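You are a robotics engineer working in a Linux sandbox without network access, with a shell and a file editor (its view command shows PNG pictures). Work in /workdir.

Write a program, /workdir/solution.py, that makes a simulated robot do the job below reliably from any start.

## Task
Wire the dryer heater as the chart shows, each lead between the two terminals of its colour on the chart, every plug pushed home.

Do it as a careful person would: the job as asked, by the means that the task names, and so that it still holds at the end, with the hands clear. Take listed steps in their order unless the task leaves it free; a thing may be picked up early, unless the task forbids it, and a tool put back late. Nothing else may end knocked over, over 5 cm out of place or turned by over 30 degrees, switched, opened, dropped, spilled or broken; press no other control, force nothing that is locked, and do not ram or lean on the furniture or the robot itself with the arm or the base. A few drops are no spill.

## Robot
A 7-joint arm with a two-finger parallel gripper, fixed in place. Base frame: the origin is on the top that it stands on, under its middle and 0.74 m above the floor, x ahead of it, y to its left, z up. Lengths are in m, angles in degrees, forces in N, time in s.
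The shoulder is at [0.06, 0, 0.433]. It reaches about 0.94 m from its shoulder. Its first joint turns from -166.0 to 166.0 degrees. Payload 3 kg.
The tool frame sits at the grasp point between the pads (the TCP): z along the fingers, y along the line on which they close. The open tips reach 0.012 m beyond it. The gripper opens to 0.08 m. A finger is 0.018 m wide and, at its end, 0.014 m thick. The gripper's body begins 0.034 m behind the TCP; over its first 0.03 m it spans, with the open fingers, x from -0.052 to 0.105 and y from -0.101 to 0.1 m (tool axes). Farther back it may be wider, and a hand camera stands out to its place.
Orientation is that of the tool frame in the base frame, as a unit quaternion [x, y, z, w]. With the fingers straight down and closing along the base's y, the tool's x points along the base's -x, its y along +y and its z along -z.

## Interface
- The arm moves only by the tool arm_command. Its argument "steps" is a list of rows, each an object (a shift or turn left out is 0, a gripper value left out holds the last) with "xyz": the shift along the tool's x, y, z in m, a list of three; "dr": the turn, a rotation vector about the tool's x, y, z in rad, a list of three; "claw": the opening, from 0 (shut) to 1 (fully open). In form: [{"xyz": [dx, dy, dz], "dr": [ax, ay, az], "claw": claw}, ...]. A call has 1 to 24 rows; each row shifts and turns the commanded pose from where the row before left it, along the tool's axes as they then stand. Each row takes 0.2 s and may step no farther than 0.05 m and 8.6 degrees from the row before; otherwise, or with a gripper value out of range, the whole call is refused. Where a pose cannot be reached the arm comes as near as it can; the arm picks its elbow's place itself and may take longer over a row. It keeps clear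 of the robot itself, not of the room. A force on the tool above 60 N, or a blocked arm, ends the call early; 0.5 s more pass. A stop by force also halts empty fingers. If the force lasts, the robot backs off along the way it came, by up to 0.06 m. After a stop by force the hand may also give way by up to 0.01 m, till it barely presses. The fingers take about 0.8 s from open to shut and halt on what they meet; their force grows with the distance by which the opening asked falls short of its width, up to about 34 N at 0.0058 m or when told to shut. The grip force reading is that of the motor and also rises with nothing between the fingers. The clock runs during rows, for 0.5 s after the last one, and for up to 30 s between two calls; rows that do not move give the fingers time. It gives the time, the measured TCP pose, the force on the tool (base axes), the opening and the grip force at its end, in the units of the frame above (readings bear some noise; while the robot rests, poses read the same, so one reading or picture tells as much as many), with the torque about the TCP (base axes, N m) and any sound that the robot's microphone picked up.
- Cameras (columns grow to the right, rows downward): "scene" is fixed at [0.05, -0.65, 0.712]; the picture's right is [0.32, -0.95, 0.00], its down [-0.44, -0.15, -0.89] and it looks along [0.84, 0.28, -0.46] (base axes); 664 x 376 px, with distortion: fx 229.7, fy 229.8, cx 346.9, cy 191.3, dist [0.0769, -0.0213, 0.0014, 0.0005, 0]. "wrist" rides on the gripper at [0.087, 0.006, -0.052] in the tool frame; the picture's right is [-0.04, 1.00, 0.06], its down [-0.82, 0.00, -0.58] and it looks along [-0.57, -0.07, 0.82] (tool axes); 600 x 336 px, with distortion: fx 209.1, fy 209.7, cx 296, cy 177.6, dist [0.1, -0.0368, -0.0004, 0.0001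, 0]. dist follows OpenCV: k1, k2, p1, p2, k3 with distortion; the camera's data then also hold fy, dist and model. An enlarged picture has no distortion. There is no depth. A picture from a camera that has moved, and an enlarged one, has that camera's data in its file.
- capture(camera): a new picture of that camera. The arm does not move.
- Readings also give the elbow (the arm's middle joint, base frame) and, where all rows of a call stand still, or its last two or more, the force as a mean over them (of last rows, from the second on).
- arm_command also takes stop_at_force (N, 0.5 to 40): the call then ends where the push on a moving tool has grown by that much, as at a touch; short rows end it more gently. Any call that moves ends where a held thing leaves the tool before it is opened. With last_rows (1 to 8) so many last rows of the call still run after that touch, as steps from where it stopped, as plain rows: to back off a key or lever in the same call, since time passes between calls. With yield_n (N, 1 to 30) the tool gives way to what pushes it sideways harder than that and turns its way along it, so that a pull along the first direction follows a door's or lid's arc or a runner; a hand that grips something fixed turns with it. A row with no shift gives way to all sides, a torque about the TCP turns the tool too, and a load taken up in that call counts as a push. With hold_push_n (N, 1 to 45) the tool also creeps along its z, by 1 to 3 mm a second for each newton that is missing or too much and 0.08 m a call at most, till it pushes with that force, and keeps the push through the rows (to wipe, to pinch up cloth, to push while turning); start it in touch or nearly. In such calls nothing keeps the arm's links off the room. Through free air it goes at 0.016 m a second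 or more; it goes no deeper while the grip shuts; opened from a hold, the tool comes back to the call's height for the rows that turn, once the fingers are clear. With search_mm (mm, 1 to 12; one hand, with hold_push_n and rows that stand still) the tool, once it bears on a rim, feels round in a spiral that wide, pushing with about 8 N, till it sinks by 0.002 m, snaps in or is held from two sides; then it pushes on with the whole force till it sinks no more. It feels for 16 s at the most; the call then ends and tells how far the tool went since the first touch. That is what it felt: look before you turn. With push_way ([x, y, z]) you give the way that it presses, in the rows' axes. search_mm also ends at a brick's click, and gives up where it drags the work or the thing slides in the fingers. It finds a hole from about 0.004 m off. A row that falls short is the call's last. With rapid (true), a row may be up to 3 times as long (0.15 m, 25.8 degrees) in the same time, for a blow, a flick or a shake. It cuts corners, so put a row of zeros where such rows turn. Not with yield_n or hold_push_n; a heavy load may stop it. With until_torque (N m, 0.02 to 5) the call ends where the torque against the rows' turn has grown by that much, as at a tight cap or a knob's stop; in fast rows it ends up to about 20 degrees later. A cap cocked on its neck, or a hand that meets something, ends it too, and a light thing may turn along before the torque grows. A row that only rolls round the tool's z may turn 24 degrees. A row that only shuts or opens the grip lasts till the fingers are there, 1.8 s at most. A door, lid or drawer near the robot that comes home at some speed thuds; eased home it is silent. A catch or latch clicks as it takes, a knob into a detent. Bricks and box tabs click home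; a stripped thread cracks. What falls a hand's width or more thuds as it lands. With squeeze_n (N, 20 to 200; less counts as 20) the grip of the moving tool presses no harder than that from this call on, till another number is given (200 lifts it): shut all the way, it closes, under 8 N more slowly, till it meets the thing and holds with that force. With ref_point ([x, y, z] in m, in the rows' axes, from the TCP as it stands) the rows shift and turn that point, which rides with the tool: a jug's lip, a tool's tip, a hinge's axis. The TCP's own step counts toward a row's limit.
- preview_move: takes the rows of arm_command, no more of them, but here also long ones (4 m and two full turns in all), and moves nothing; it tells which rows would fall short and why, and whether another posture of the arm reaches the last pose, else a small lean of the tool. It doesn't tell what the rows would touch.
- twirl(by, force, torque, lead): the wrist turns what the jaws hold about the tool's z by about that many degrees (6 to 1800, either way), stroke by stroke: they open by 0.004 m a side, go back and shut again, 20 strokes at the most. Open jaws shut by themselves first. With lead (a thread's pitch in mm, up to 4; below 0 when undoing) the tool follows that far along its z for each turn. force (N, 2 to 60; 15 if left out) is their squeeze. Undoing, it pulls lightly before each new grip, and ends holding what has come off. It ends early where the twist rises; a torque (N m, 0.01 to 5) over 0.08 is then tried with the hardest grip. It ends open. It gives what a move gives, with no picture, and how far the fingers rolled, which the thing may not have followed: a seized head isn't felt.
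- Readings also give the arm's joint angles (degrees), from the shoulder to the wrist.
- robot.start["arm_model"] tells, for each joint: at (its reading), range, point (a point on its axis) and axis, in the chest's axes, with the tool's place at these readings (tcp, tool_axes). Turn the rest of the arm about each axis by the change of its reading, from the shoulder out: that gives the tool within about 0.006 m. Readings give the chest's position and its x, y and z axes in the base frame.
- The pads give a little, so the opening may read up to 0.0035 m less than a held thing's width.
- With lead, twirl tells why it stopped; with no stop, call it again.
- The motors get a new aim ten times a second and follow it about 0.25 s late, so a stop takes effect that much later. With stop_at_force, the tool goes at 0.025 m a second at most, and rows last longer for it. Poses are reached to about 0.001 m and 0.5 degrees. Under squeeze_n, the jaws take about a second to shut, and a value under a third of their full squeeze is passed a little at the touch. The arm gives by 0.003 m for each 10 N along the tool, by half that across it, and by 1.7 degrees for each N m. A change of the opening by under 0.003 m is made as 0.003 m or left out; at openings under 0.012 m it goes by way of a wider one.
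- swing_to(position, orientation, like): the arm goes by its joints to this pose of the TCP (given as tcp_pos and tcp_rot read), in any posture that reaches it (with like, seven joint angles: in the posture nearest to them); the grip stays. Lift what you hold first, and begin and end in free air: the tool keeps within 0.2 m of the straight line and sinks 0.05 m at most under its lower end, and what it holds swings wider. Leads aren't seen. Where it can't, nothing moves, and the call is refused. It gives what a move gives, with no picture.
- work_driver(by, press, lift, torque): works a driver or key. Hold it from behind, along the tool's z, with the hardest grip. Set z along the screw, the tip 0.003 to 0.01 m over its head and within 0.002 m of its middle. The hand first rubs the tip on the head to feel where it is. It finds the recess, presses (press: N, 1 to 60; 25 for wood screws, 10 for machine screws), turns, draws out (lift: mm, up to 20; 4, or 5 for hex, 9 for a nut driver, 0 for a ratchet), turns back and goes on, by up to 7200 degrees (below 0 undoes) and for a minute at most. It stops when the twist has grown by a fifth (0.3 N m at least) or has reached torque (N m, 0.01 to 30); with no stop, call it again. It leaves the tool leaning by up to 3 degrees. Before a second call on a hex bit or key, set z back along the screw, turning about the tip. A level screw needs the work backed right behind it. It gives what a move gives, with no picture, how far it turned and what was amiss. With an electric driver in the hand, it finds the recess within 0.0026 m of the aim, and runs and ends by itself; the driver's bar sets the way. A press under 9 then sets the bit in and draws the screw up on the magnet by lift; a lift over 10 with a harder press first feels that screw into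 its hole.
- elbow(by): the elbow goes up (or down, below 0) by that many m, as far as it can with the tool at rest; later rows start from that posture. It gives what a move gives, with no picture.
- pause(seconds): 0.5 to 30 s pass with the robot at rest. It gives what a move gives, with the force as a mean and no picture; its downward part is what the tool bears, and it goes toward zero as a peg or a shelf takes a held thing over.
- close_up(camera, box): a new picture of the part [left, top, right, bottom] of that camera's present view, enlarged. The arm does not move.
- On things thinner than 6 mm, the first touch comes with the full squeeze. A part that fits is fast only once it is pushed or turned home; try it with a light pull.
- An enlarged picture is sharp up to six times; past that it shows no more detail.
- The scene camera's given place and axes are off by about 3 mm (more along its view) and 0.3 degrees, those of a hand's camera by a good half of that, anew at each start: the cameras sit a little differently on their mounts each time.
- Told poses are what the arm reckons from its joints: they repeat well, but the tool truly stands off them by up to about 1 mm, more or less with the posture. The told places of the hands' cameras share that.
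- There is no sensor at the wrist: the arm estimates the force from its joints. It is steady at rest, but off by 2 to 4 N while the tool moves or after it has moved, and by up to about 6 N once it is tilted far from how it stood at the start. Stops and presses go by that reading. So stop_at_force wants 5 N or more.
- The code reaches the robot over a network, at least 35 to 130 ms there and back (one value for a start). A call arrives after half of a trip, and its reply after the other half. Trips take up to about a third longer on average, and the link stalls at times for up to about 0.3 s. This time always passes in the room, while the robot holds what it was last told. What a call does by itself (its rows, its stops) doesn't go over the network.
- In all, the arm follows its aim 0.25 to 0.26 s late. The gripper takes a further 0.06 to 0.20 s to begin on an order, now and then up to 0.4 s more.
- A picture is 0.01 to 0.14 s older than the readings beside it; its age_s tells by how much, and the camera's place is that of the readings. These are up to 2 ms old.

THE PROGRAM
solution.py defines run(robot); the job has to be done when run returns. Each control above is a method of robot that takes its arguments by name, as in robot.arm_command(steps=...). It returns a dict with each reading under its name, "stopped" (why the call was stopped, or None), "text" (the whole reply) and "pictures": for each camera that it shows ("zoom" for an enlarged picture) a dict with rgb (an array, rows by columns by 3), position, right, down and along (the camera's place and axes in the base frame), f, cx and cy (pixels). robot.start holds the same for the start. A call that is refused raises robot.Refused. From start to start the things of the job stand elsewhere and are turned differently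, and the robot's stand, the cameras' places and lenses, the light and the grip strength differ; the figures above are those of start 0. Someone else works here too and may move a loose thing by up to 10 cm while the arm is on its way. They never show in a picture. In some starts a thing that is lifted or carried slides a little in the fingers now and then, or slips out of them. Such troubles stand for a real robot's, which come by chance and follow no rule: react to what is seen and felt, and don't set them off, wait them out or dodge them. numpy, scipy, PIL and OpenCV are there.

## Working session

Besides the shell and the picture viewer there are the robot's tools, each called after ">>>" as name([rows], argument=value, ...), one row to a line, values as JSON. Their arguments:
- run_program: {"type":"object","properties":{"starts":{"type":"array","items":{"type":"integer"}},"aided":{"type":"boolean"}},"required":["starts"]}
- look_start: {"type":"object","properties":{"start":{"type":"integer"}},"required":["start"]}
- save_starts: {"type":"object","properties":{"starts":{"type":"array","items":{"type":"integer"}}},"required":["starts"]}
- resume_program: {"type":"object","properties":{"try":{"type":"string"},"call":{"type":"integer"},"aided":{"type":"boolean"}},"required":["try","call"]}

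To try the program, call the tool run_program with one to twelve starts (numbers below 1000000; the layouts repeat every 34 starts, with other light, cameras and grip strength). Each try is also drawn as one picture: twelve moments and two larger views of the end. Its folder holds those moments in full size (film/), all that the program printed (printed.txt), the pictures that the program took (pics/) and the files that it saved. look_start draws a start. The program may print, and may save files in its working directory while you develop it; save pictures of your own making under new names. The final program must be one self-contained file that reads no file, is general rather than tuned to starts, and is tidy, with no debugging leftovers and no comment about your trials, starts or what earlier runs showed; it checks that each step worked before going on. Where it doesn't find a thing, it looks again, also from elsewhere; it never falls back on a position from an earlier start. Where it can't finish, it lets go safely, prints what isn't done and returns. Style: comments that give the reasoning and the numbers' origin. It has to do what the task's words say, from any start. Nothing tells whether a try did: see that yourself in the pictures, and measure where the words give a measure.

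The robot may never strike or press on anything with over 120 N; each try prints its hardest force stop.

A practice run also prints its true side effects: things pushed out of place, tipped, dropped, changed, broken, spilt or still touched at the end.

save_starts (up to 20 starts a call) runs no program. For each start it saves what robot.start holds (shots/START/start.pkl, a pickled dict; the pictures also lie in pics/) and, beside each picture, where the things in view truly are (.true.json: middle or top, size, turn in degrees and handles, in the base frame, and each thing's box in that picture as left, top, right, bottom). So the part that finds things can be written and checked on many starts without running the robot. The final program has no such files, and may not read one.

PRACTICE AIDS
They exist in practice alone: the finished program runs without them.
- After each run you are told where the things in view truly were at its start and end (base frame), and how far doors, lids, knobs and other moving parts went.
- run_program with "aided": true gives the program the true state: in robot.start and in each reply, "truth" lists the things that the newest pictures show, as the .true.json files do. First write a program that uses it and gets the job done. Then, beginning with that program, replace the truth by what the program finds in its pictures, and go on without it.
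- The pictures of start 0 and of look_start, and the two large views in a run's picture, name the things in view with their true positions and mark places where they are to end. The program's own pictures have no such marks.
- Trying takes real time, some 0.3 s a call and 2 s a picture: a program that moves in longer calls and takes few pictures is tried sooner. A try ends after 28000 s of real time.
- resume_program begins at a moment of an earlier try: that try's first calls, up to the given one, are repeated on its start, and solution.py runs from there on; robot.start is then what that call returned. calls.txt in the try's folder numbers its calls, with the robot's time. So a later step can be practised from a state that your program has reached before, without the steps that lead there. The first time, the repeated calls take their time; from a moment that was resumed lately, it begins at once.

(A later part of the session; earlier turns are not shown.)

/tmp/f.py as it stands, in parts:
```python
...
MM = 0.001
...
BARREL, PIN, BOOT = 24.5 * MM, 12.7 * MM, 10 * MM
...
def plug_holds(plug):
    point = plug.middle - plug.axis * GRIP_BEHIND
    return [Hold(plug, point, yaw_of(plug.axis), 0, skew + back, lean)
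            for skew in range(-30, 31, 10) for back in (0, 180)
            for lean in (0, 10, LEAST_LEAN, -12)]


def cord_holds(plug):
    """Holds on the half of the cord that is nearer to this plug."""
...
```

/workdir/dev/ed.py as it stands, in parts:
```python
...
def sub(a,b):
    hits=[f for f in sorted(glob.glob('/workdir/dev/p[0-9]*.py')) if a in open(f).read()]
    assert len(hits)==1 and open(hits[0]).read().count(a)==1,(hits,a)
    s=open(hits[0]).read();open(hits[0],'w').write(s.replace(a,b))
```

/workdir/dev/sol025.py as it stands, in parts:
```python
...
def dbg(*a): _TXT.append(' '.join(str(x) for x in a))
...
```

```bash
cd /workdir; python3 - <<'EOF'
import glob,re,numpy as np
R=[]
for f in sorted(glob.glob('runs/0[2-5]*/dbg.txt')):
    if int(f[5:8])<24: continue
    L=open(f).read().split('\n')
    for i,l in enumerate(L):
        if l.startswith('FIT'):
            n=[float(x) for x in re.findall(r'-?\d+\.?\d*',l)]
            nxt=''
            for m in L[i+1:i+90]:
                if m.startswith('HOLD'):break
                if m.startswith(('ENTER','SEARCH','LAY','FAILED','PUSH','TOUCH')): nxt+=m[:34]+' | '
            R.append((f[5:-8],n,nxt))
A=np.array([r[1] for r in R]);print(len(A))
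print(np.percentile(A[:,2],[1,5,25,50,75,95,99]),np.percentile(A[:,4],[1,5,25,50,75,95,99]),np.percentile(A[:,5],[1,5,25,50,75,95,99]))
for r in R:
    if abs(r[1][4])>6 or r[1][2]<3.5: print(r[0],r[1][2:],re.sub(r'\s+',' ',r[2])[:150])
EOF
```

```text
880
[3.1   4.    4.9   5.3   5.7   6.7   9.521] [-19.121  -6.61   -0.7    -0.1     0.4     1.4    19.657] [0.2258 0.6    0.7275 0.79   0.86   0.9    0.92  ]
024_start14 [9.4, 78.0, -12.7, 0.79] TOUCH [ 0.5 -0.1 -0.9] -10.8 | ENTER 3 [-0.5 10. 0.8] | PUSH 14.6 11N {'snap'} | 
025_start10 [6.9, -18.0, -6.8, 0.63] TOUCH [ 1.8 -0. 3.5] -3.6 | ENTER 4 [ 0.1 -3.7 -0.2] | SEARCH [-0.9 3.6 -0.3] it sank a | PUSH 8.7 22N {'snap'} | 
025_start16 [8.1, -77.0, -8.6, 0.89] TOUCH [-0. -0.2 -0.4] -8.8 | ENTER 5 [-0. 11.2 0.4] | PUSH 14.2 6N {'snap'} | 
025_start18 [3.4, -23.0, -0.5, 0.79] TOUCH [-0.7 0.1 -1. ] -4.4 | ENTER 6 [-0. 1. -0.8] | SEARCH [ 0.2 15.2 -2.7] it sank a | PUSH 15.2 2N {'snap'} | 
025_start4 [5.3, 73.0, -10.6, 0.87] TOUCH [-0.2 0.2 -1.7] -7.4 | LAY [-253. -82.] 42 | 
025_start4 [4.9, 73.0, -9.4, 0.91] TOUCH [ 0.4 0.2 -1.8] -7.1 | LAY [-268. -199.] 111 | 
025_start4 [6.6, 67.0, -12.5, 0.89] TOUCH [ 0.8 -0.4 -1.6] -8.7 | LAY [-253. -82.] 42 | 
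025_start4 [5.6, 102.0, -8.7, 0.89] TOUCH [ 0.9 0.3 -1.7] -7.7 | ENTER 5 [-0.3 4.1 -0.9] | PUSH 12.2 20N {'snap'} | 
029_start31 [7.2, 45.0, 8.4, 0.85] TOUCH [ 0.5 -0.2 -1.2] -8.1 | ENTER 1 [ 0.3 4.8 -0.3] | PUSH 13.6 27N {'snap'} | 
030_start106 [3.4, -58.0, 2.9, 0.73] TOUCH [ 0.3 -0.4 -1.4] -4.7 | ENTER 3 [ 0.3 8.6 -0.7] | PUSH 13.8 26N {'snap'} | 
030_start106 [7.6, -71.0, -14.1, 0.89] TOUCH [-0.7 0.3 -1.5] -9.7 | ENTER 1 [ 0.8 -1.6 -0.1] | SEARCH [ 0. 11.5 -2. ] it sank a | PUSH 11.5 2N {'snap'} | 
030_start111 [7.6, 108.0, -12.2, 0.82] TOUCH [-0.5 0.2 -1. ] -9.2 | ENTER 4 [ 0.1 2.3 -0.8] | SEARCH [-0. 14.6 -0.2] it sank a | PUSH 14.6 1N {'snap'} | 
030_start118 [6.7, -87.0, -6.2, 0.69] TOUCH [ 0.3 0.1 -0.9] -7.9 | ENTER 3 [-0.2 9.4 -0.5] | PUSH 13.2 11N {'snap'} | 
030_start126 [3.3, -56.0, 0.2, 0.7] TOUCH [-0.2 -0.1 -1.2] -4.5 | ENTER 2 [-0.5 3. 0.6] | PUSH 19.0 10N set() | PUSH 2.4 22N {'snap'} | 
030_start126 [6.8, -167.0, -13.4, 0.57] TOUCH [ 0.3 0.6 -1.3] -8.7 | ENTER 8 [ 0.5 1.8 -0.3] | SEARCH [0.7 8.8 0. ] it sank and | PUSH 14.6 25N {'snap'} | 
030_start130 [5.5, 18.0, -6.9, 0.62] TOUCH [0.3 0.1 2.7] -3.1 | ENTER 2 [-0.2 5.1 -1.3] | PUSH 15.0 15N {'snap'} | 
030_start130 [9.6, 109.0, -19.2, 0.65] TOUCH [ 0.4 -0. -1.1] -11.5 | ENTER 6 [-0.4 7.8 -0.1] | PUSH 13.2 19N {'snap'} | 
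030_start133 [2.7, -52.0, 0.9, 0.64] FAILED | 
030_start133 [2.7, -59.0, -0.5, 0.69] TOUCH [-0.3 0.5 -1.1] -3.9 | ENTER 3 [ 0.3 4.6 -2. ] | PUSH 14.4 23N {'snap'} | 
030_start134 [8.6, -93.0, -16.8, 0.79] TOUCH [-0.4 0.6 -1.1] -10.5 | LAY [ 178. -150.] -82 | 
030_start134 [8.0, -102.0, -12.4, 0.81] TOUCH [-0.1 0.6 -0.9] -9.5 | LAY [ 178. -170.] -93 | 
030_start134 [7.9, -106.0, -12.8, 0.8] TOUCH [ 0.2 0.1 -1.2] -9.8 | LAY [ 163. -189.] -104 | 
030_start134 [7.4, -110.0, -11.1, 0.82] TOUCH [-0.5 0.6 -1.1] -9.0 | ENTER 1 [ 0.1 3.2 -0.3] | PUSH 11.7 24N {'snap'} | 
038_start47 [7.0, 112.0, -12.8, 0.77] TOUCH [ 0. -0.7 -0.9] -8.5 | ENTER 7 [ 0.2 2.7 -1.4] | SEARCH [ 0.6 3.8 -1.6] it sank a | PUSH 12.7 26N {'snap'} | 
038_start48 [17.3, -76.0, -31.3, 0.5] TOUCH [0.4 0.2 9.9] -8.7 | ENTER 3 [-0.4 1.1 0.2] | SEARCH [-0.2 4.3 2.2] it sank a | PUSH 19.0 45N set() | 
038_start48 [8.8, 108.0, -14.7, 0.75] TOUCH [-0.4 -0.5 -1.1] -10.5 | ENTER 3 [-0.2 9.2 0.5] | PUSH 13.6 12N {'snap'} | 
038_start62 [10.3, -118.0, -20.4, 0.9] TOUCH [ 0.9 -0.2 2.3] -8.8 | LAY [ 148. -180.] 81 | 
038_start62 [8.6, -130.0, -15.6, 0.88] TOUCH [-0.3 -0.2 -1.1] -10.4 | ENTER 1 [ 0.3 11.5 0.2] | PUSH 13.7 11N {'snap'} | 
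038_start65 [3.1, -9.0, 1.0, 0.55] TOUCH [ 0.2 0.2 -1.1] -4.1 | ENTER 6 [-0.5 10.2 -1.5] | PUSH 14.7 6N {'snap'} | 
038_start66 [11.2, -89.0, -24.3, 0.86] TOUCH [0.2 0.8 3.3] -8.9 | ENTER 1 [ 0. 7.2 -0.3] | PUSH 12.3 15N {'snap'} | 
038_start66 [6.6, 112.0, -6.9, 0.79] TOUCH [ 0.6 -0.1 -0.9] -7.8 | ENTER 4 [-0.1 8.9 -0.2] | PUSH 13.8 12N {'snap'} | 
038_start67 [-15.5, 8.0, 36.8, 0.18] FAILED | 
038_start67 [0.3, -119.0, 28.0, 0.12] FAILED | 
038_start67 [-0.4, 34.0, 12.5, 0.18] FAILED | 
038_start67 [5.5, -153.0, 52.6, 0.13] FAILED | 
038_start67 [5.0, -164.0, 50.7, 0.15] FAILED | 
038_start67 [5.6, -94.0, -14.3, 0.2] FAILED | 
038_start67 [-5.2, 54.0, 38.0, 0.23] FAILED | 
038_start67 [5.0, 75.0, 46.2, 0.2] FAILED | 
038_start67 [-5.5, 49.0, 21.0, 0.21] FAILED | 
038_start67 [4.1, -100.0, 44.0, 0.09] FAILED | 
038_start67 [12.5, 107.0, -25.6, 0.54] TOUCH [-0.4 0.4 6.8] -6.8 | LAY [-148. -199.] 111 | 
038_start67 [20.5, -65.0, 19.3, 0.65] TOUCH [ 0.3 -0.7 11.2] -8.5 | LAY [ 163. -199.] -104 | 
038_start67 [17.1, 129.0, -20.5, 0.45] FAILED | 
038_start67 [16.2, -53.0, 27.6, 0.47] TOUCH [0.1 0.2 6.9] -8.1 | LAY [ 163. -199.] -104 | 
038_start67 [15.9, 131.0, -33.1, 0.65] TOUCH [-0.2 -0.3 8.3] -9.0 | LAY [-148. -199.] 111 | 
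038_start67 [9.5, 63.0, -22.7, 0.67] TOUCH [ 0.1 -0.4 -1.3] -11.8 | ENTER 7 [-0.7 1.6 0.6] | SEARCH [-0.2 7.7 -2.1] it sank a | PUSH 16.7 24N {'snap'} | 
038_start82 [7.6, -105.0, -13.6, 0.84] TOUCH [ 0.1 -0.3 -1.1] -9.2 | ENTER 3 [-0.2 4.3 -0.2] | PUSH 13.9 19N {'snap'} | 
040_start58 [6.1, 142.0, -9.7, 0.77] TOUCH [ 0.8 -0.1 -1.4] -8.0 | ENTER 8 [-0.2 3.7 -0.8] | PUSH 14.2 23N {'snap'} | 
040_start72 [7.4, 74.0, -10.6, 0.89] TOUCH [ 0.9 -0.1 -1.1] -9.0 | ENTER 1 [ 0. 5.7 -0.2] | PUSH 13.6 9N {'snap'} | 
041_start67 [8.6, -97.0, -19.1, 0.83] TOUCH [-0.1 0. -1.2] -10.6 | ENTER 3 [-0.1 8.8 -0.4] | PUSH 13.4 15N {'snap'} | 
044_start204 [6.7, 103.0, -8.1, 0.75] TOUCH [ 0.5 0.6 -1.6] -8.6 | ENTER 7 [ 0.4 4.4 -0.1] | PUSH 12.8 22N {'snap'} | 
044_start204 [3.2, -4.0, -1.4, 0.73] TOUCH [ 0.2 -1. -1.3] -4.5 | ENTER 6 [-0.3 1.8 0.1] | SEARCH [ 0. 8.8 -2. ] it sank a | PUSH 15.1 25N {'snap'} | 
044_start212 [8.5, -60.0, -16.0, 0.76] TOUCH [ 0.9 0.4 -1.6] -10.8 | ENTER 1 [-0.5 9.8 -0.1] | PUSH 14.7 13N {'snap'} | 
044_start218 [7.0, -111.0, -11.0, 0.73] TOUCH [0.2 0.7 4.2] -3.3 | ENTER 3 [ 0.1 -0.1 -0.5] | SEARCH [-0.2 5. -3.3] it sank a | PUSH 13.1 22N {'snap'} | 
047_start241 [6.2, 64.0, -6.8, 0.72] TOUCH [-0.1 -0.1 -1.2] -7.7 | ENTER 6 [-0.3 10.8 -0.1] | PUSH 13.9 5N {'snap'} | 
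047_start260 [6.4, 5.0, -6.6, 0.85] TOUCH [-0.2 0.3 -1.1] -7.8 | ENTER 7 [ 0.2 7.3 -0.1] | PUSH 12.6 18N {'snap'} | 
047_start260 [6.9, 17.0, -11.6, 0.87] TOUCH [ 1. 0.9 -0.9] -8.3 | ENTER 5 [ 0.2 8.1 -0.3] | PUSH 14.0 20N {'snap'} | 
047_start261 [8.0, 12.0, -8.7, 0.88] TOUCH [-0.1 0.3 -1.2] -9.6 | ENTER 4 [-0. 0.1 -0.2] | SEARCH [0.4 8. 1.1] it sank and | PUSH 13.2 18N {'snap'} | 
047_start266 [8.6, 98.0, -10.3, 0.75] TOUCH [ 0. 0.2 -0.8] -9.8 | ENTER 6 [0. 3.9 0.5] | PUSH 12.5 22N {'snap'} | 
047_start271 [7.6, -74.0, -6.1, 0.76] TOUCH [-0.9 -0.5 -1.3] -9.1 | ENTER 2 [-0.4 -0.1 0.4] | SEARCH [-0.4 7.2 2. ] it sank a | PUSH 7.6 53N set() | PUSH -0.4 34N {'snap'} | 
049_start241 [9.0, -67.0, -23.2, 0.67] TOUCH [ 0.4 -0.3 -1.3] -11.2 | ENTER 7 [-0.3 2.8 -0.8] | SEARCH [ 0.2 6.6 -2.3] it sank a | PUSH 17.4 45N {'snap'} | 
050_start273 [3.1, -9.0, 3.0, 0.57] TOUCH [-0.1 0.6 -1.1] -4.0 | LAY [-180. -149.] 0 | 
050_start275 [6.4, -83.0, -6.2, 0.76] TOUCH [ 0.9 0.3 -1. ] -7.7 | ENTER 6 [0.1 3.6 0.2] | PUSH 14.2 27N {'snap'} | 
050_start275 [7.5, -105.0, -9.6, 0.86] TOUCH [ 0.2 -0. -0.9] -8.8 | ENTER 2 [-0.4 5. 0.3] | PUSH 13.5 24N {'snap'} | 
050_start282 [8.2, 70.0, -15.8, 0.89] TOUCH [ 0.3 0.5 -0.8] -9.7 | ENTER 1 [ 0.2 5.7 -0.3] | PUSH 12.6 27N {'snap'} | 
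050_start286 [6.2, -126.0, -6.5, 0.78] TOUCH [ 0.3 -0.4 -0.9] -7.4 | ENTER 3 [-0.2 10.5 -0.7] | PUSH 15.5 9N {'snap'} | 
050_start291 [1.9, -28.0, 17.0, 0.59] TOUCH [-0. -0.1 -1. ] -2.2 | ENTER 2 [-0.4 -2.1 -0.1] | SEARCH [0.2 1.8 4.9] it sank and | LAY [-135. -150.] 0 | 
050_start291 [8.0, -150.0, -18.6, 0.56] TOUCH [ 0.3 -0.3 -1.1] -9.9 | LAY [ 13. -199.] 68 | 
050_start303 [7.2, 71.0, -10.0, 0.78] TOUCH [-0.5 -0.4 -0.9] -8.5 | ENTER 5 [-0.4 10.1 -0.3] | PUSH 13.3 5N {'snap'} | 
```

```bash
cd /workdir; dev/rg 050_start291 1262 1330 | cut -c1-190; cat runs/050_start291/printed.txt | tail -5; ls runs/050_start291/film
```

```text
#1262 arm_c 1 1705.1 [0.2733 -0.2452 0.0815] [1.3 3.0 -1.3] 0.0101 [-65 26 19 157 42 1 -152]
travel [ 0.2893 -0.4136 0.0812] 120 [ -65. 34. 4. 131. -6. 25. -177.] 0.0
#1264 arm_c 4 1709.1 [0.2811 -0.3287 0.0808] [0.4 3.0 -0.2] 0.0101 [-55 28 0 146 20 13 -166]
#1266 arm_c 4 1713.2 [0.2888 -0.4114 0.0799] [1.4 8.8 -2.6] 0.0101 [-57 33 -2 131 3 24 -183]
#1267 arm_c 13 1716.4 [0.2895 -0.4131 0.0194] [1.2 1.5 0.8] 0.0101 [-57 43 -2 127 5 19 -184]
#1268 arm_c 2 1717.9 [0.2895 -0.413 0.0194] [1.1 1.0 0.8] 0.08 [-57 43 -2 127 5 19 -184]
#1269 arm_c 3 1721.0 [0.2895 -0.4133 0.0814] [1.5 1.7 -1.1] 0.08 [-57 33 -2 131 3 24 -183]
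#1270 arm_c 2 1721.9 [0.2896 -0.4133 0.0812] [1.5 1.6 -1.1] 0.08 [-57 33 -2 131 3 24 -183]
#1271 arm_c 2 1724.5 [0.289 -0.4117 0.1253] [1.4 4.4 -3.6] 0.08 [-57 26 -3 134 2 29 -183]
travel [ 0.3416 -0.318 0.4127] 52 [-51. -20. 10. 145. -26. 57. -78.] 0.1
#1273 arm_c 3 1728.2 [0.2984 -0.3871 0.18] [0.3 4.9 -4.1] 0.08 [-47 15 -9 141 -6 30 -159] stopped in row 3: changed by as much as was asked; the comma
SNAG 0
travel [ 0.2895 -0.413 0.0812] 120 [ -62. 34. 1. 132. -2. 24. -179.] 0.0
#1275 arm_c 4 1732.9 [0.2914 -0.4144 0.0833] [1.3 0.7 0.9] 0.08 [-60 33 0 131 1 24 -182]
travel [ 0.2026 -0.4625 0.0811] 120 [ -77. 35. 3. 129. -10. 26. -185.] 0.0
#1277 arm_c 4 1735.9 [0.2468 -0.4324 0.0786] [2.4 4.4 -0.6] 0.08 [-65 34 -1 131 0 24 -186] stopped in row 3: changed by as much as was asked; the comm
#1278 arm_c 2 1738.7 [0.2463 -0.4242 0.1147] [2.2 6.7 -1.4] 0.08 [-64 27 -1 134 -1 28 -186] stopped in row 2: changed by as much as was asked; the com
SNAG 0.1
travel [ 0.2895 -0.413 0.0812] 120 [ -61. 34. 0. 132. -0. 24. -180.] 0.0
#1280 arm_c 2 1741.6 [0.2904 -0.4159 0.0835] [1.0 0.4 0.4] 0.08 [-61 33 0 131 0 24 -180]
travel [ 0.3764 -0.3635 0.0813] 120 [ -52. 34. 3. 130. 0. 25. -170.] 0.0
#1282 arm_c 4 1746.3 [0.3766 -0.3642 0.0815] [0.2 2.1 0.0] 0.08 [-52 34 3 130 0 25 -170]
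#1283 arm_c 2 1748.7 [0.3758 -0.3633 0.1259] [1.9 2.2 -1.7] 0.08 [-53 27 3 132 0 29 -170]
travel [ 0.3416 -0.318 0.4127] 52 [-51. -20. 10. 145. -26. 57. -78.] 0.1
#1285 arm_c 3 1751.7 [0.3662 -0.3505 0.1698] [-1.9 3.8 -3.2] 0.0798 [-46 18 -1 138 -5 31 -153] stopped in row 3: changed by as much as was asked; the 
SNAG -0.1
travel [ 0.2895 -0.413 0.0812] 120 [ -62. 34. 1. 132. -2. 24. -179.] 0.0
#1287 arm_c 5 1757.7 [0.2906 -0.4135 0.0818] [3.0 1.6 0.5] 0.08 [-63 33 2 131 -1 24 -179]
travel [ 0.1331 -0.5021 0.0811] 120 [ -93. 37. 10. 124. -20. 29. -185.] 0.1
#1289 arm_c 7 1760.9 [0.2435 -0.4332 0.0776] [2.6 6.6 -0.8] 0.08 [-68 34 0 131 -3 24 -184] stopped in row 3: changed by as much as was asked; the comm
#1290 arm_c 2 1763.2 [0.2431 -0.4257 0.107] [1.2 7.1 -2.2] 0.08 [-67 28 1 134 -4 27 -184] stopped in row 2: changed by as much as was asked; the comma
SNAG 0.18
travel [ 0.2895 -0.413 0.0812] 120 [ -64. 34. 2. 132. -3. 24. -178.] 0.0
#1292 arm_c 2 1766.0 [0.2896 -0.4159 0.0833] [0.2 -0.4 0.5] 0.08 [-64 33 2 131 -3 25 -178]
travel [ 0.4459 -0.3239 0.0814] 120 [ -45. 36. 4. 126. 2. 27. -163.] 0.0
#1294 arm_c 7 1774.2 [0.4408 -0.3277 0.0808] [-3.4 -0.1 0.9] 0.0792 [-48 36 6 126 -1 26 -161] stopped in row 7: changed by as much as was asked; the c
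#1295 arm_c 2 1776.8 [0.436 -0.3221 0.1157] [-3.7 3.0 -1.8] 0.0795 [-48 30 6 129 -1 30 -161] stopped in row 2: changed by as much as was asked; the co
SNAG -0.18
#1296 arm_c 1 1777.8 [0.4341 -0.3212 0.1254] [-6.2 4.4 -4.8] 0.0792 [-48 28 6 129 -1 31 -161]
travel [ 0.3416 -0.318 0.4127] 52 [-51. -20. 10. 145. -26. 57. -78.] 0.1
#1298 arm_c 3 1781.5 [0.4029 -0.3152 0.186] [-20.6 14.8 -23.0] 0.078 [-41 16 0 137 -9 35 -139]
#1299 arm_c 1 1782.7 [0.4039 -0.3163 0.1923] [-28.2 20.7 -30.3] 0.0774 [-41 15 0 137 -8 35 -140]
#1301 arm_c 3 1786.0 [0.3615 -0.302 0.2293] [-6.0 6.8 -14.1] 0.0795 [-39 7 -2 141 -16 46 -122] stopped in row 3: the arm was blocked; the commanded po
SNAG 0
travel [ 0.2895 -0.413 0.0812] 120 [ -62. 34. 1. 132. -2. 24. -179.] 0.0
#1303 arm_c 4 1790.6 [0.3326 -0.3609 0.1629] [1.2 1.3 0.4] 0.08 [-49 18 -2 139 -8 31 -152]
#1304 arm_c 1 1791.6 [0.3257 -0.3574 0.1551] [1.3 -1.2 -0.2] 0.08 [-48 19 -3 139 -10 32 -150]
#1306 arm_c 4 1796.2 [0.29 -0.4134 0.0807] [1.5 2.2 1.3] 0.08 [-65 33 3 131 -5 24 -177]
travel [ 0.2026 -0.4625 0.0811] 120 [ -77. 35. 3. 129. -10. 26. -185.] 0.0
#1308 arm_c 4 1800.6 [0.2194 -0.4356 0.073] [4.2 14.2 -0.5] 0.08 [-73 34 2 131 -7 25 -186] stopped in row 4: changed by as much as was asked; the comm
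#1309 arm_c 2 1803.3 [0.2198 -0.4293 0.1225] [7.2 23.4 -10.0] 0.08 [-73 26 3 134 -6 31 -186]
#1310 arm_c 1 1804.2 [0.2199 -0.4321 0.1238] [8.8 32.9 -12.0] 0.08 [-74 26 4 134 -6 31 -186]
travel [ 0.3416 -0.318 0.4127] 52 [-51. -20. 10. 145. -26. 57. -78.] 0.1
#1312 arm_c 3 1808.3 [0.2462 -0.4013 0.1892] [3.2 35.8 -27.2] 0.08 [-63 12 0 143 -13 32 -159]
#1313 arm_c 1 1809.2 [0.2493 -0.4012 0.1936] [2.6 41.4 -32.0] 0.08 [-64 12 0 143 -12 32 -159]
#1315 arm_c 3 1811.3 [0.2542 -0.3784 0.2071] [1.7 16.1 -15.1] 0.08 [-60 8 0 145 -17 35 -148] stopped in row 2: passed its limit at 62 N (the readings 
SNAG 0.1
travel [ 0.2895 -0.413 0.0812] 120 [ -62. 34. 1. 132. -2. 24. -179.] 0.0
#1317 arm_c 5 1817.4 [0.2938 -0.4236 0.0917] [1.7 1.1 0.2] 0.08 [-70 32 7 131 -8 24 -174]
#1318 arm_c 1 1818.6 [0.2902 -0.4131 0.0816] [1.7 1.1 1.3] 0.08 [-69 33 6 131 -10 25 -173]
travel [ 0.3764 -0.3635 0.0813] 120 [ -54. 34. 4. 130. -2. 25. -169.] 0.0
#1320 arm_c 4 1823.2 [0.3757 -0.3633 0.0805] [0.7 0.2 0.2] 0.08 [-60 34 9 129 -9 25 -163]
#1321 arm_c 2 1825.6 [0.3755 -0.3637 0.1271] [0.2 0.6 -0.6] 0.08 [-62 27 11 132 -7 30 -164]
travel [ 0.3416 -0.318 0.4127] 52 [-52. -21. 12. 145. -25. 57. -79.] 0.1
#1323 arm_c 3 1829.2 [0.364 -0.3487 0.1931] [-4.6 7.4 -10.2] 0.0795 [-55 14 6 139 -12 33 -143]
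#1324 arm_c 1 1830.0 [0.3654 -0.3498 0.195] [-8.0 11.2 -14.5] 0.0795 [-54 14 6 139 -12 33 -143]
#1326 arm_c 3 1832.7 [0.3494 -0.3338 0.217] [-6.2 9.5 -13.3] 0.0795 [-51 8 4 142 -18 37 -129] stopped in row 2: changed by as much as was asked; the c
SNAG -0.1
travel [ 0.2895 -0.413 0.0812] 120 [ -65. 34. 4. 132. -5. 25. -177.] 0.0
#1328 arm_c 3 1836.7 [0.3246 -0.3772 0.1559] [2.2 1.4 2.3] 0.08 [-60 20 5 139 -12 28 -151]
#1329 arm_c 1 1837.7 [0.3189 -0.3734 0.1485] [0.9 -0.4 1.2] 0.08 [-59 20 4 139 -14 28 -151]
Stopped because a cord is caught on a finger. Terminals still to be wired: [3]
rounds 37
real 2340 cpu 93
00_0s.png
01_46s.png
02_101s.png
03_186s.png
04_292s.png
05_447s.png
06_654s.png
07_806s.png
08_997s.png
09_1293s.png
10_1593s.png
11_1964s.png
```

View /workdir/runs/050_start291/film.png

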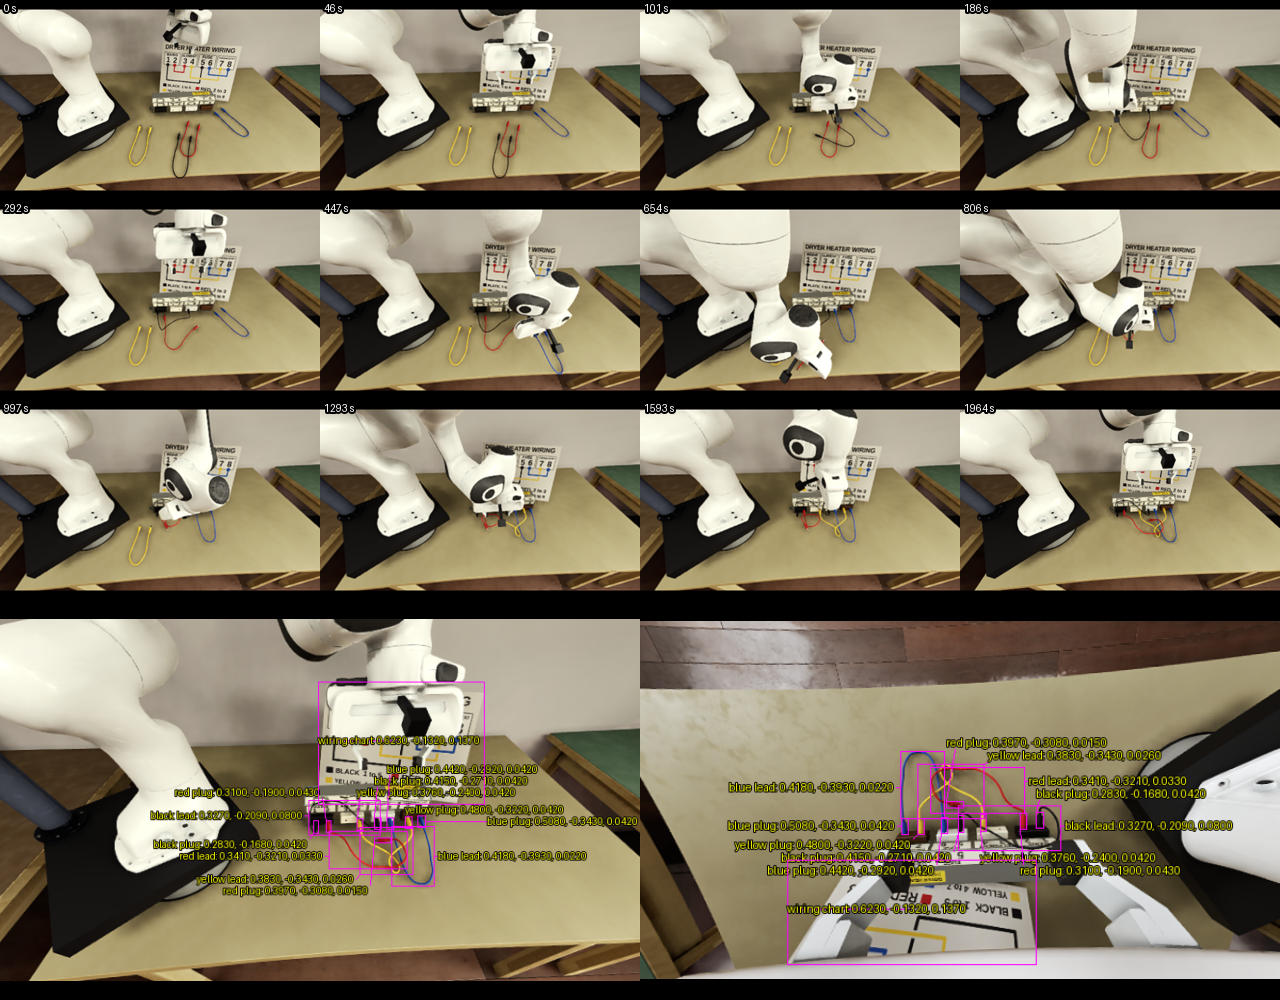

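```bash
cd /workdir; cat dev/p2_arm.py
```

```text
# ---------------------------------------------------------------- the arm

FULL_OPENING = 0.08
FINGER_TIP = 11.7 * MM       # how far the fingers reach beyond the TCP, by touch
PAD_HALF = 9 * MM            # half a finger's width
FINGER_THICK = 14 * MM
SHOULDER = np.array([0.06, 0.0, 0.433])
# The robot's own stand, base frame: the plate with what it bears, and the round foot under it.
PLATE = [(-0.19, 0.153), (-0.128, 0.218), (0.065, 0.25)]
FOOT = np.array([heading(yaw) * 0.134 + UP * z for yaw in range(0, 360, 15) for z in (-0.01, 0.02)])
# The hand's underside in tool axes: body, its wider upper part, plug box, camera, fingers.
HAND = np.vstack([corners([(-20, 20), np.linspace(-101, 101, 21), (-34,)]),
                  corners([(-28, 28), np.linspace(-101, 101, 21), (-55,)]),
                  corners([(-52, -36), (-22, 0, 22), (-48,)]),
                  corners([(71, 90, 108), np.linspace(-65, 65, 14), (-43,)]),
                  corners([(-9, 9), (-25, -11, 11, 25), (12,)]),
                  corners([(-11, 11), (-40, 40), (-22,)])]) * MM


def reach_of(place):
    return np.hypot(*(place - SHOULDER)[..., :2].T)


def finger_shapes(opening):
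    """Each finger's tip and its slanting shank as corner points in tool axes, with some margin."""
    shapes = []
    for side in (-1, 1):
        tip = corners([(-11, 11), (-1.5, 16), (-9, 14)])
        root = corners([(-13, 13), (12, 29), (-38, -24)])
        shank = np.vstack([corners([(-12, 12), (5, 18), (-5,)]), root])
        shapes += [(part * MM + [0, opening / 2, 0]) * [1, side, 1] for part in (tip, shank)]
    return shapes


class Kinematics:
    """The arm's joints, to choose a posture: left to itself the arm winds up against its stops."""

    def __init__(self, start):
        model, chest = start["arm_model"], np.array(start["chest position"])
        self.at, self.range = np.array(model["at"]), np.array(model["range"]).T
        self.points = np.array(model["point"] + [model["tcp"]]) + chest
        self.hinges = unit(model["axis"])
        self.tool = Rotation.from_quat(start["tcp_rot"]).as_matrix()

    def forward(self, joints):
        """For many postures: the places of the joints and TCP, the joint axes, the tool axes."""
        turn = np.tile(np.eye(3), (len(joints), 1, 1))
        places, hinges = [turn @ self.points[0]], []
        for k, angle in enumerate(np.radians(joints - self.at).T):
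            hinges.append(turn @ self.hinges[k])
            turn = turn @ Rotation.from_rotvec(angle[:, None] * self.hinges[k]).as_matrix()
            places.append(places[-1] + turn @ (self.points[k + 1] - self.points[k]))
        return np.stack(places, 1), np.stack(hinges, 1), turn @ self.tool

    def solve(self, joints, place, axes, lever=0.3):
        """From each posture the nearest one with this tool pose, and its cost (inf: none).

        A radian counts as `lever` metres.
        """
        low, high = self.range
        for _ in range(25):
            joints = np.clip(joints, low + 2, high - 2)
            places, hinges, tool = self.forward(joints)
            twist = Rotation.from_matrix(axes @ tool.transpose(0, 2, 1)).as_rotvec()
            error = np.hstack([place - places[:, 7], lever * twist])
            rates = np.dstack([np.cross(hinges, places[:, 7:] - places[:, :7]), lever * hinges])
            damped = rates.transpose(0, 2, 1) @ rates + 2e-4 * np.eye(6)
            step = np.degrees(rates @ np.linalg.solve(damped, error[..., None]))[..., 0]
            joints = joints + step / np.maximum(np.abs(step).max(1, keepdims=True) / 25, 1)
        margin = np.minimum(joints - low, high - joints)
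        elbow, wrist = places[:, 3], places[:, 5]
        # The robot refuses a wrist within about 0.2 m of its column; a high elbow clears the chart.
        cost = ((np.maximum(25 - margin, 0) ** 2).sum(1) / 100 + (joints[:, 2] / 70) ** 2
                + (joints[:, 4] / 100) ** 2 + (np.maximum(0.55 - elbow[:, 2], 0) / 0.08) ** 2
                + (np.maximum(0.25 - reach_of(wrist), 0) / 0.02) ** 2)
        return joints, np.where(np.linalg.norm(error, axis=1) < MM, cost, np.inf)

    def posture(self, poses, now, turning=500):
        """The posture at the first pose from which the others are best reached, and its cost.

        In choosing it, `turning` degrees of joint travel from `now` count as a cost of 1.
        """
        place, axes = poses[0]
        arm = yaw_of(place - SHOULDER)
        twist = yaw_of(axes[:, 1]) - 90 - arm
        guesses = [[arm - swivel, bend, swivel, 140, roll, 25, wrap(45 - twist - roll) - 45]
                   for swivel in (-30, 0, 30) for bend in (-25, 35)
                   for roll in range(-150, 151, 30)]
        first, cost = self.solve(np.array(guesses + [now], float), place, axes)
        joints = first
        for pose in poses[1:]:
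            joints, here = self.solve(joints, *pose)
            cost = np.maximum(cost, here)
        best = np.argmin(cost + np.abs(first - now).sum(1) / turning)
        return first[best], cost[best]

    def pose(self, joints):
        places, _, tools = self.forward(joints[None])
        return places[0, 7], tools[0]

    def flip(self, start, goal):
        """Postures up to `goal` that bend the wrist over to its other side.

        Midway the tool is in line with the forearm, so it tilts by some 15 degrees. It rises by
        the 0.03 m by which that lowers the hand's body.
        """
        parts = np.linspace(0, 1, 7)[1:, None]
        first, last = self.forward(np.array([start, goal]))[0][:, 7]
        places = first + parts * (last - first) + UP * 0.03 * np.sin(np.pi * parts)
        return list(self.solve(start + parts * (goal - start), places, np.eye(3), lever=0)[0])

    def stages(self, start, goal, most, depth=3):
        """Postures up to `goal`, `most` degrees apart, between which the tool goes straight."""
        if min(start[5], goal[5]) < -8 and abs(goal - start)[4] > 90:
            dbg('FLIP')
            return self.flip(start, goal)
        middle = (start + goal) / 2
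        places, _, tools = self.forward(np.array([start, middle, goal]))
        wanted = (places[0, 7] + places[2, 7]) / 2
        fingers = tools[..., 2]
        upright = Rotation.from_rotvec(np.cross(fingers[1], unit(fingers[0] + fingers[2])))
        stray = places[1, 7] - wanted
        if depth and (np.linalg.norm(stray) > 0.02 or stray[2] < -5 * MM
                      or upright.magnitude() > 0.1 or abs(goal - start).max() > most):
            (middle,), _ = self.solve(middle[None], wanted, upright.as_matrix() @ tools[1])
            if np.linalg.norm(self.pose(middle)[0] - wanted) < 0.02:
                return (self.stages(start, middle, most, depth - 1)
                        + self.stages(middle, goal, most, depth - 1))
            dbg('no stage', stray, upright.magnitude())
        return [goal]


class Arm:
    """Moves in the base frame, and pictures from the hand's camera."""

    def __init__(self, robot):
        self.robot = robot
        self.heard = set()
        self.kinematics = Kinematics(robot.start)
        self.note(robot.start)
        camera = robot.start["pictures"]["wrist"]
        self.lens = camera
        self.camera_place = self.axes.T @ (camera["position"] - self.place)
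        self.camera_axes = np.array([camera[k] for k in ("right", "down", "along")]) @ self.axes
        self.camera_error = np.zeros(3)

    def note(self, reply):
        self.place = np.array(reply["tcp_pos"], float)
        self.axes = Rotation.from_quat(reply["tcp_rot"]).as_matrix()
        self.force = np.array(reply["force"], float)
        self.opening = reply["grip_width"]
        self.joints = np.array(reply["joint angles"], float)
        self.stopped = reply["stopped"]
        self.heard |= {sound for sound in ("snap", "pop") if sound in str(reply.get("heard"))}

    def command(self, rows, **options):
        """Runs the rows; False if they were stopped."""
        for first in range(0, len(rows), 24):
            self.note(self.robot.arm_command(steps=rows[first:first + 24], **options))
            if self.stopped:
                return False
        return True

    @staticmethod
    def path(start, start_axes, goal, goal_axes, step):
        """Rows along a straight line, each of at most `step` and 8 degrees."""
        turn = Rotation.from_matrix(start_axes.T @ goal_axes).as_rotvec()
        angle = np.degrees(np.linalg.norm(turn))
        count = int(max(np.linalg.norm(goal - start) / step, angle / 8)) + 1
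        shift = start_axes.T @ (goal - start) / count
        return [{"xyz": Rotation.from_rotvec(-turn * k / count).apply(shift).tolist(),
                 "dr": (turn / count).tolist()} for k in range(count)]

    def is_at(self, place, axes):
        turn = Rotation.from_matrix(axes.T @ self.axes).magnitude()
        return np.linalg.norm(place - self.place) < 4 * MM and np.degrees(turn) < 3

    def move(self, goal, axes=None, step=0.03, **options):
        """Goes there in a straight line; False if it is stopped or falls short."""
        axes = self.axes if axes is None else axes
        # Rows count from the commanded pose, so an arm that was giving to a load needs a second go.
        for _ in range(2):
            if not self.command(self.path(self.place, self.axes, goal, axes, step), **options):
                return False
            if self.is_at(goal, axes):
                return True
        return False

    def shift(self, by, step=0.03, **options):
        return self.move(self.place + by, None, step, **options)

    def swing(self, joints, stop_at_force=np.inf):
        """Goes to this posture by the joints; False if that is refused.

        A swing feels nothing under 60 N, so to stop at less it goes by 15 mm at a time.
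        """
        distance = np.linalg.norm(self.kinematics.pose(joints)[0] - self.place)
        count = 1 + int(distance / 0.015) * np.isfinite(stop_at_force)
        limit = max(stop_at_force, np.linalg.norm(self.force) + 2)
        for posture in np.linspace(self.joints, joints, count + 1)[1:]:
            place, axes = self.kinematics.pose(posture)
            orientation = Rotation.from_matrix(axes).as_quat()
            try:
                self.note(self.robot.swing_to(position=place.tolist(), like=posture.tolist(),
                                              orientation=orientation.tolist()))
            except self.robot.Refused as e:
                dbg('refused', e)
                return False
            if self.stopped or np.linalg.norm(self.force) > limit:
                self.stopped = self.stopped or "held back"
                break
        return True

    def travel(self, place, axes, then=(), **guard):
        """Goes there into the posture that best suits the poses that follow; False if it can't.

        With a guard (stop_at_force) rows do the moving, since they stop at once. Swings then only
        change the posture on the spot, or unroll the forearm, which rows cannot.
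        """
        # With a lead in the fingers, a strained posture is better than turning the long way round.
        turning = 40 if self.is_shut() else 500
        goal, cost = self.kinematics.posture([(place, axes), *then], self.joints, turning)
        dbg('travel', place, round(yaw_of(-axes[:, 0])), goal.round(), round(cost, 1))
        stages = self.kinematics.stages(self.joints, goal, 40 if guard else 100)
        for joints in stages if np.isfinite(cost) else []:
            unrolls = abs(self.joints[4]) > max(abs(joints[4]) + 15, 75)
            if guard and not unrolls or not self.swing(joints, **guard):
                pose = self.kinematics.pose(joints)
                (turned,), (strain,) = self.kinematics.solve(joints[None], self.place, self.axes)
                if np.isfinite(strain) and abs(turned - self.joints).max() > 20:
                    self.swing(turned)
                if self.shortfall([pose]):
                    dbg('SHORT')
                    continue
                self.move(*pose, **guard)
            if self.stopped:
                return False
        return self.is_at(place, axes) or (not self.shortfall([(place, axes)])
                                           and self.move(place, axes, **guard))

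    def shortfall(self, poses):
        """Why the arm could not go straight through these (place, axes); empty if it could."""
        rows, last = [], (self.place, self.axes)
        for place, axes in poses:
            rows.append({"xyz": (last[1].T @ (place - last[0])).tolist(),
                         "dr": Rotation.from_matrix(last[1].T @ axes).as_rotvec().tolist()})
            last = place, axes
        return str(self.robot.preview_move(steps=rows).get("would fall short", ""))

    def grip(self, opening):
        self.command([{"claw": float(np.clip(opening / FULL_OPENING, 0, 1))}, {}])

    def is_shut(self):
        """Whether the fingers are nearer together than they ever are around a loose plug."""
        return self.opening < 0.016

    def is_empty(self):
        """Whether the fingers have met. A squeezed cord keeps them a millimetre or more apart."""
        return self.opening < 0.7 * MM

    def settle(self):
        """The arm creeps for a moment after a move, and a picture is older than its pose."""
        self.note(self.robot.pause(seconds=0.5))

    def looking_pose(self, target, yaw, dip, distance):
        """The tool pose that puts the camera `distance` from `target`, looking down by `dip`."""
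        along = self.camera_axes[2]
        axes = tool_axes(yaw, 90 - dip - np.degrees(np.arctan2(-along[0], along[2])))
        sight = heading(yaw) * np.cos(np.radians(dip)) - UP * np.sin(np.radians(dip))
        return target - sight * distance - axes @ self.camera_place, axes

    def as_view(self, picture):
        body = corners([(-0.02, 0.022), (-0.105, 0.105), (-0.06, -0.033)])
        hidden = [self.place + part @ self.axes.T for part in (body, *finger_shapes(self.opening))]
        return View(picture, self.axes @ self.camera_error, hidden)

    def picture(self):
        return self.as_view(self.robot.capture(camera="wrist")["pictures"]["wrist"])

    def close_up(self, points):
        """An enlarged picture of the part of the view that holds these points."""
        right, down, along = self.camera_axes @ self.axes.T
        whole = View(dict(self.lens, position=self.place + self.axes @ self.camera_place,
                          right=right, down=down, along=along), self.axes @ self.camera_error)
        pixels = np.clip(whole.project(points), 0, whole.size)
        middle = (pixels.min(0) + pixels.max(0)) / 2
        half = whole.size / 2 * np.clip(max(np.ptp(pixels, axis=0) / whole.size), 1 / 6, 1)
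        middle = np.clip(middle, half, whole.size - half)
        box = [int(round(v)) for v in (*(middle - half), *(middle + half))]
        return self.as_view(self.robot.close_up(camera="wrist", box=box)["pictures"]["zoom"])

    def calibrate(self):
        """The camera sits up to 3 mm off its told place. The fingers in its view show how far."""
        shots = []
        for opening in (12 * MM, FULL_OPENING):
            self.grip(opening)
            self.settle()
            half = opening / 2 + FINGER_THICK
            tips = corners([(-PAD_HALF, PAD_HALF), (-half, half), (-PAD_HALF, FINGER_TIP)])
            view = self.close_up(self.place + tips @ self.axes.T)
            shots.append((view, self.place, self.axes, self.opening))
        # Two edges between a black pad and its white finger, in tool axes from the pad's face.
        run = np.linspace(-1, 1, 12)[:, None]
        edges = np.vstack([[9, 9.43, 2.5] + run * [0, 0, 3], [0, 8.06, -7] + run * [5, 0, 0]])

        def dullness(x, gaps):
            # x: the camera's error, and how far blur moves the edges outward, in mm.
            total = 0
            for (view, place, axes, opening), side in itertools.product(shots, (-1, 1)):
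                outward = opening / 2 / MM + x[3] + np.array([gaps, np.negative(gaps)])
                points = (edges + outward[..., None, None] * [0, 1, 0]) * [1, side, 1] - x[:3]
                white, black = np.sqrt(view.sample(place + points * MM @ axes.T)[0].mean(-1))
                total -= (white - black).mean()
            return total

        trials = corners([np.arange(-4, 4.1), np.arange(-4, 4.1, 0.5), np.arange(-4, 4.1, 2), (0,)])
        best = min(trials, key=lambda x: dullness(x, (0.3, 0.6, 0.9)))
        fit = minimize(dullness, best, args=((0.1, 0.2, 0.3, 0.4),), method="Nelder-Mead",
                       options={"initial_simplex": best + 0.4 * np.eye(5, 4)})
        self.camera_error = fit.x[:3] * MM
        keep('camera_error', self.camera_error); dbg('camera', fit.x, fit.fun)
```

```bash
cd /workdir/dev; python3 - <<'EOF'
from ed import sub
sub('''        if plug.score < 0.45 or not -2 * MM < plug.middle[2] - self.heater.level < 0.06:
            return []
''','''        # A cord that hangs over the plug can pass for one of its sides, and tilt it into the bench.
        lowest = plug.middle[2] - abs(plug.axis[2]) * BARREL / 2 - self.heater.level
        if plug.score < 0.45 or not 0 < lowest < 0.06:
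            return []
''')
sub('''            options = cord_holds(plug) + (plug_holds(plug) if plug.score else [])
''','''            options = cord_holds(plug)
            if plug.score:
                options += plug_holds(plug)
            else:
                laid += 0.5 * sum(hold.plug.colour == plug.colour and not hold.plug.score
                                  for hold in self.tried)
''')
EOF
grep -n "BARREL" p1_core.py p3_find.py | head -3; cd ..; dev/mk; dev/final /tmp/f.py; cat dev/p5_job.py
```

```text
p1_core.py:27:BARREL, PIN, BOOT = 24.5 * MM, 12.7 * MM, 10 * MM
p3_find.py:46:                return self.socket(index) - self.inward * (BARREL + BOOT) * self.scale
p3_find.py:53:        boxes += [[(SOCKET_X[k] - 0.007, SOCKET_X[k] + 0.007), (-BARREL - BOOT, 0),
1719 lines


# ---------------------------------------------------------------- measuring before the work

def find_heater(arm):
    """Candidates for the heater, the likeliest first: from the first pictures, then from above."""
    def search(view):
        return match_lid(view, arm.place, 0.6, range(0, 360, 4), 6 * MM)

    # The lid's likeness is over 0.7 where it is in full view; other things stay below.
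    pictures = arm.robot.start["pictures"]
    found = [search(View(pictures["scene"])), search(arm.as_view(pictures["wrist"]))]
    ahead = yaw_of(arm.place - SHOULDER)
    for turn, good in zip((None, 0, 35, -35, 70, -70, 0), (0.8, 0.72, 0.72, 0.72, 0.65, 0, 0)):
        if turn is not None:
            spot = SHOULDER * [1, 1, 0] + heading(ahead + turn) * 0.42
            arm.travel(*arm.looking_pose(spot, ahead + turn, 85, 0.46))
            arm.settle()
            found.append(search(arm.picture()))
        found.sort(key=lambda candidate: candidate[0])
        dbg('lid', [round(c[0], 2) for c in found])
        if found[-1][0] > good:
            yield found.pop()[1]


def sight_sockets(arm, heater, looks, find):
    """The heater fitted to the sockets seen in `looks` (tool pose, span of x); or None."""
    sightings = []
    for pose, xs in looks:
        if arm.travel(*pose):
            arm.settle()
            keep('rings', 0)
            view = arm.close_up(heater.box(xs, (0,), (0.02, 0.06)))
            sightings += [(index, view.place, ring) for index, ring in find(view, heater).items()]
    # More than eight sightings cannot all come from one place.
    if len(sightings) < 11:
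        return None
    fitted, misfit = fit_heater(heater, sightings)
    dbg('heater', len(sightings), fitted.origin, round(fitted.yaw, 2), round(fitted.scale, 4), misfit)
    keep('h', (fitted.origin, fitted.yaw, fitted.scale))
    return fitted if misfit < 2 * MM and abs(fitted.scale - 1) < 0.15 else None


def measure_heater(arm, rough):
    """The heater to half a millimetre, from its sockets; None if they are not where expected."""
    poses = [arm.looking_pose(rough.at(0.02 * side, 0, SOCKET_Z), rough.yaw + 25 * side, 50, 0.27)
             for side in (-1, 0, 1)]
    heater = sight_sockets(arm, rough, [(pose, (-0.18, 0.18)) for pose in poses], find_row)
    if heater is None:
        return None
    # The arm's own error changes with its posture, so the hand now stands as it will to plug in.
    looks = [((heater.at(x, -0.06, CARRY), tool_axes(heater.yaw)), (x - 0.07, x + 0.07))
             for x in np.linspace(0.125, -0.125, 6)]
    return sight_sockets(arm, heater, looks, find_rings)


def look_at_chart(arm, heater):
    """The chart's colours, once two readings agree."""
    readings = []
    for x, dip, reach in ((0, 25, 0.36), (0, 30, 0.32), (-0.12, 28, 0.3), (0.12, 28, 0.3),
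                          (0, 20, 0.5), (-0.2, 22, 0.36), (0.2, 22, 0.36)):
        # It stands behind the heater. Aiming over its middle keeps the fingertips off the dots.
        arm.travel(*arm.looking_pose(heater.at(x, 0.26, 0.17), heater.yaw, dip, 0.44))
        arm.settle()
        keep('chart', 0)
        view = arm.close_up(heater.box((x - reach, x + reach), (0.2,), (0.05, 0.25)))
        colours = read_chart(view, heater)
        dbg('chart', colours)
        if colours and colours in readings:
            return colours
        readings.append(colours)
    raise Stuck("the chart could not be read")


def size_up(arm):
    """The heater, measured, with the colours that the chart gives its sockets."""
    arm.shift(UP * max(0, SURVEY - arm.place[2]))
    arm.calibrate()
    for rough in find_heater(arm):
        heater = measure_heater(arm, rough)
        arm.shift(UP * 0.1)
        if heater is not None:
            heater.chart = look_at_chart(arm, heater)
            return heater
    raise Stuck("the heater was not found")
```

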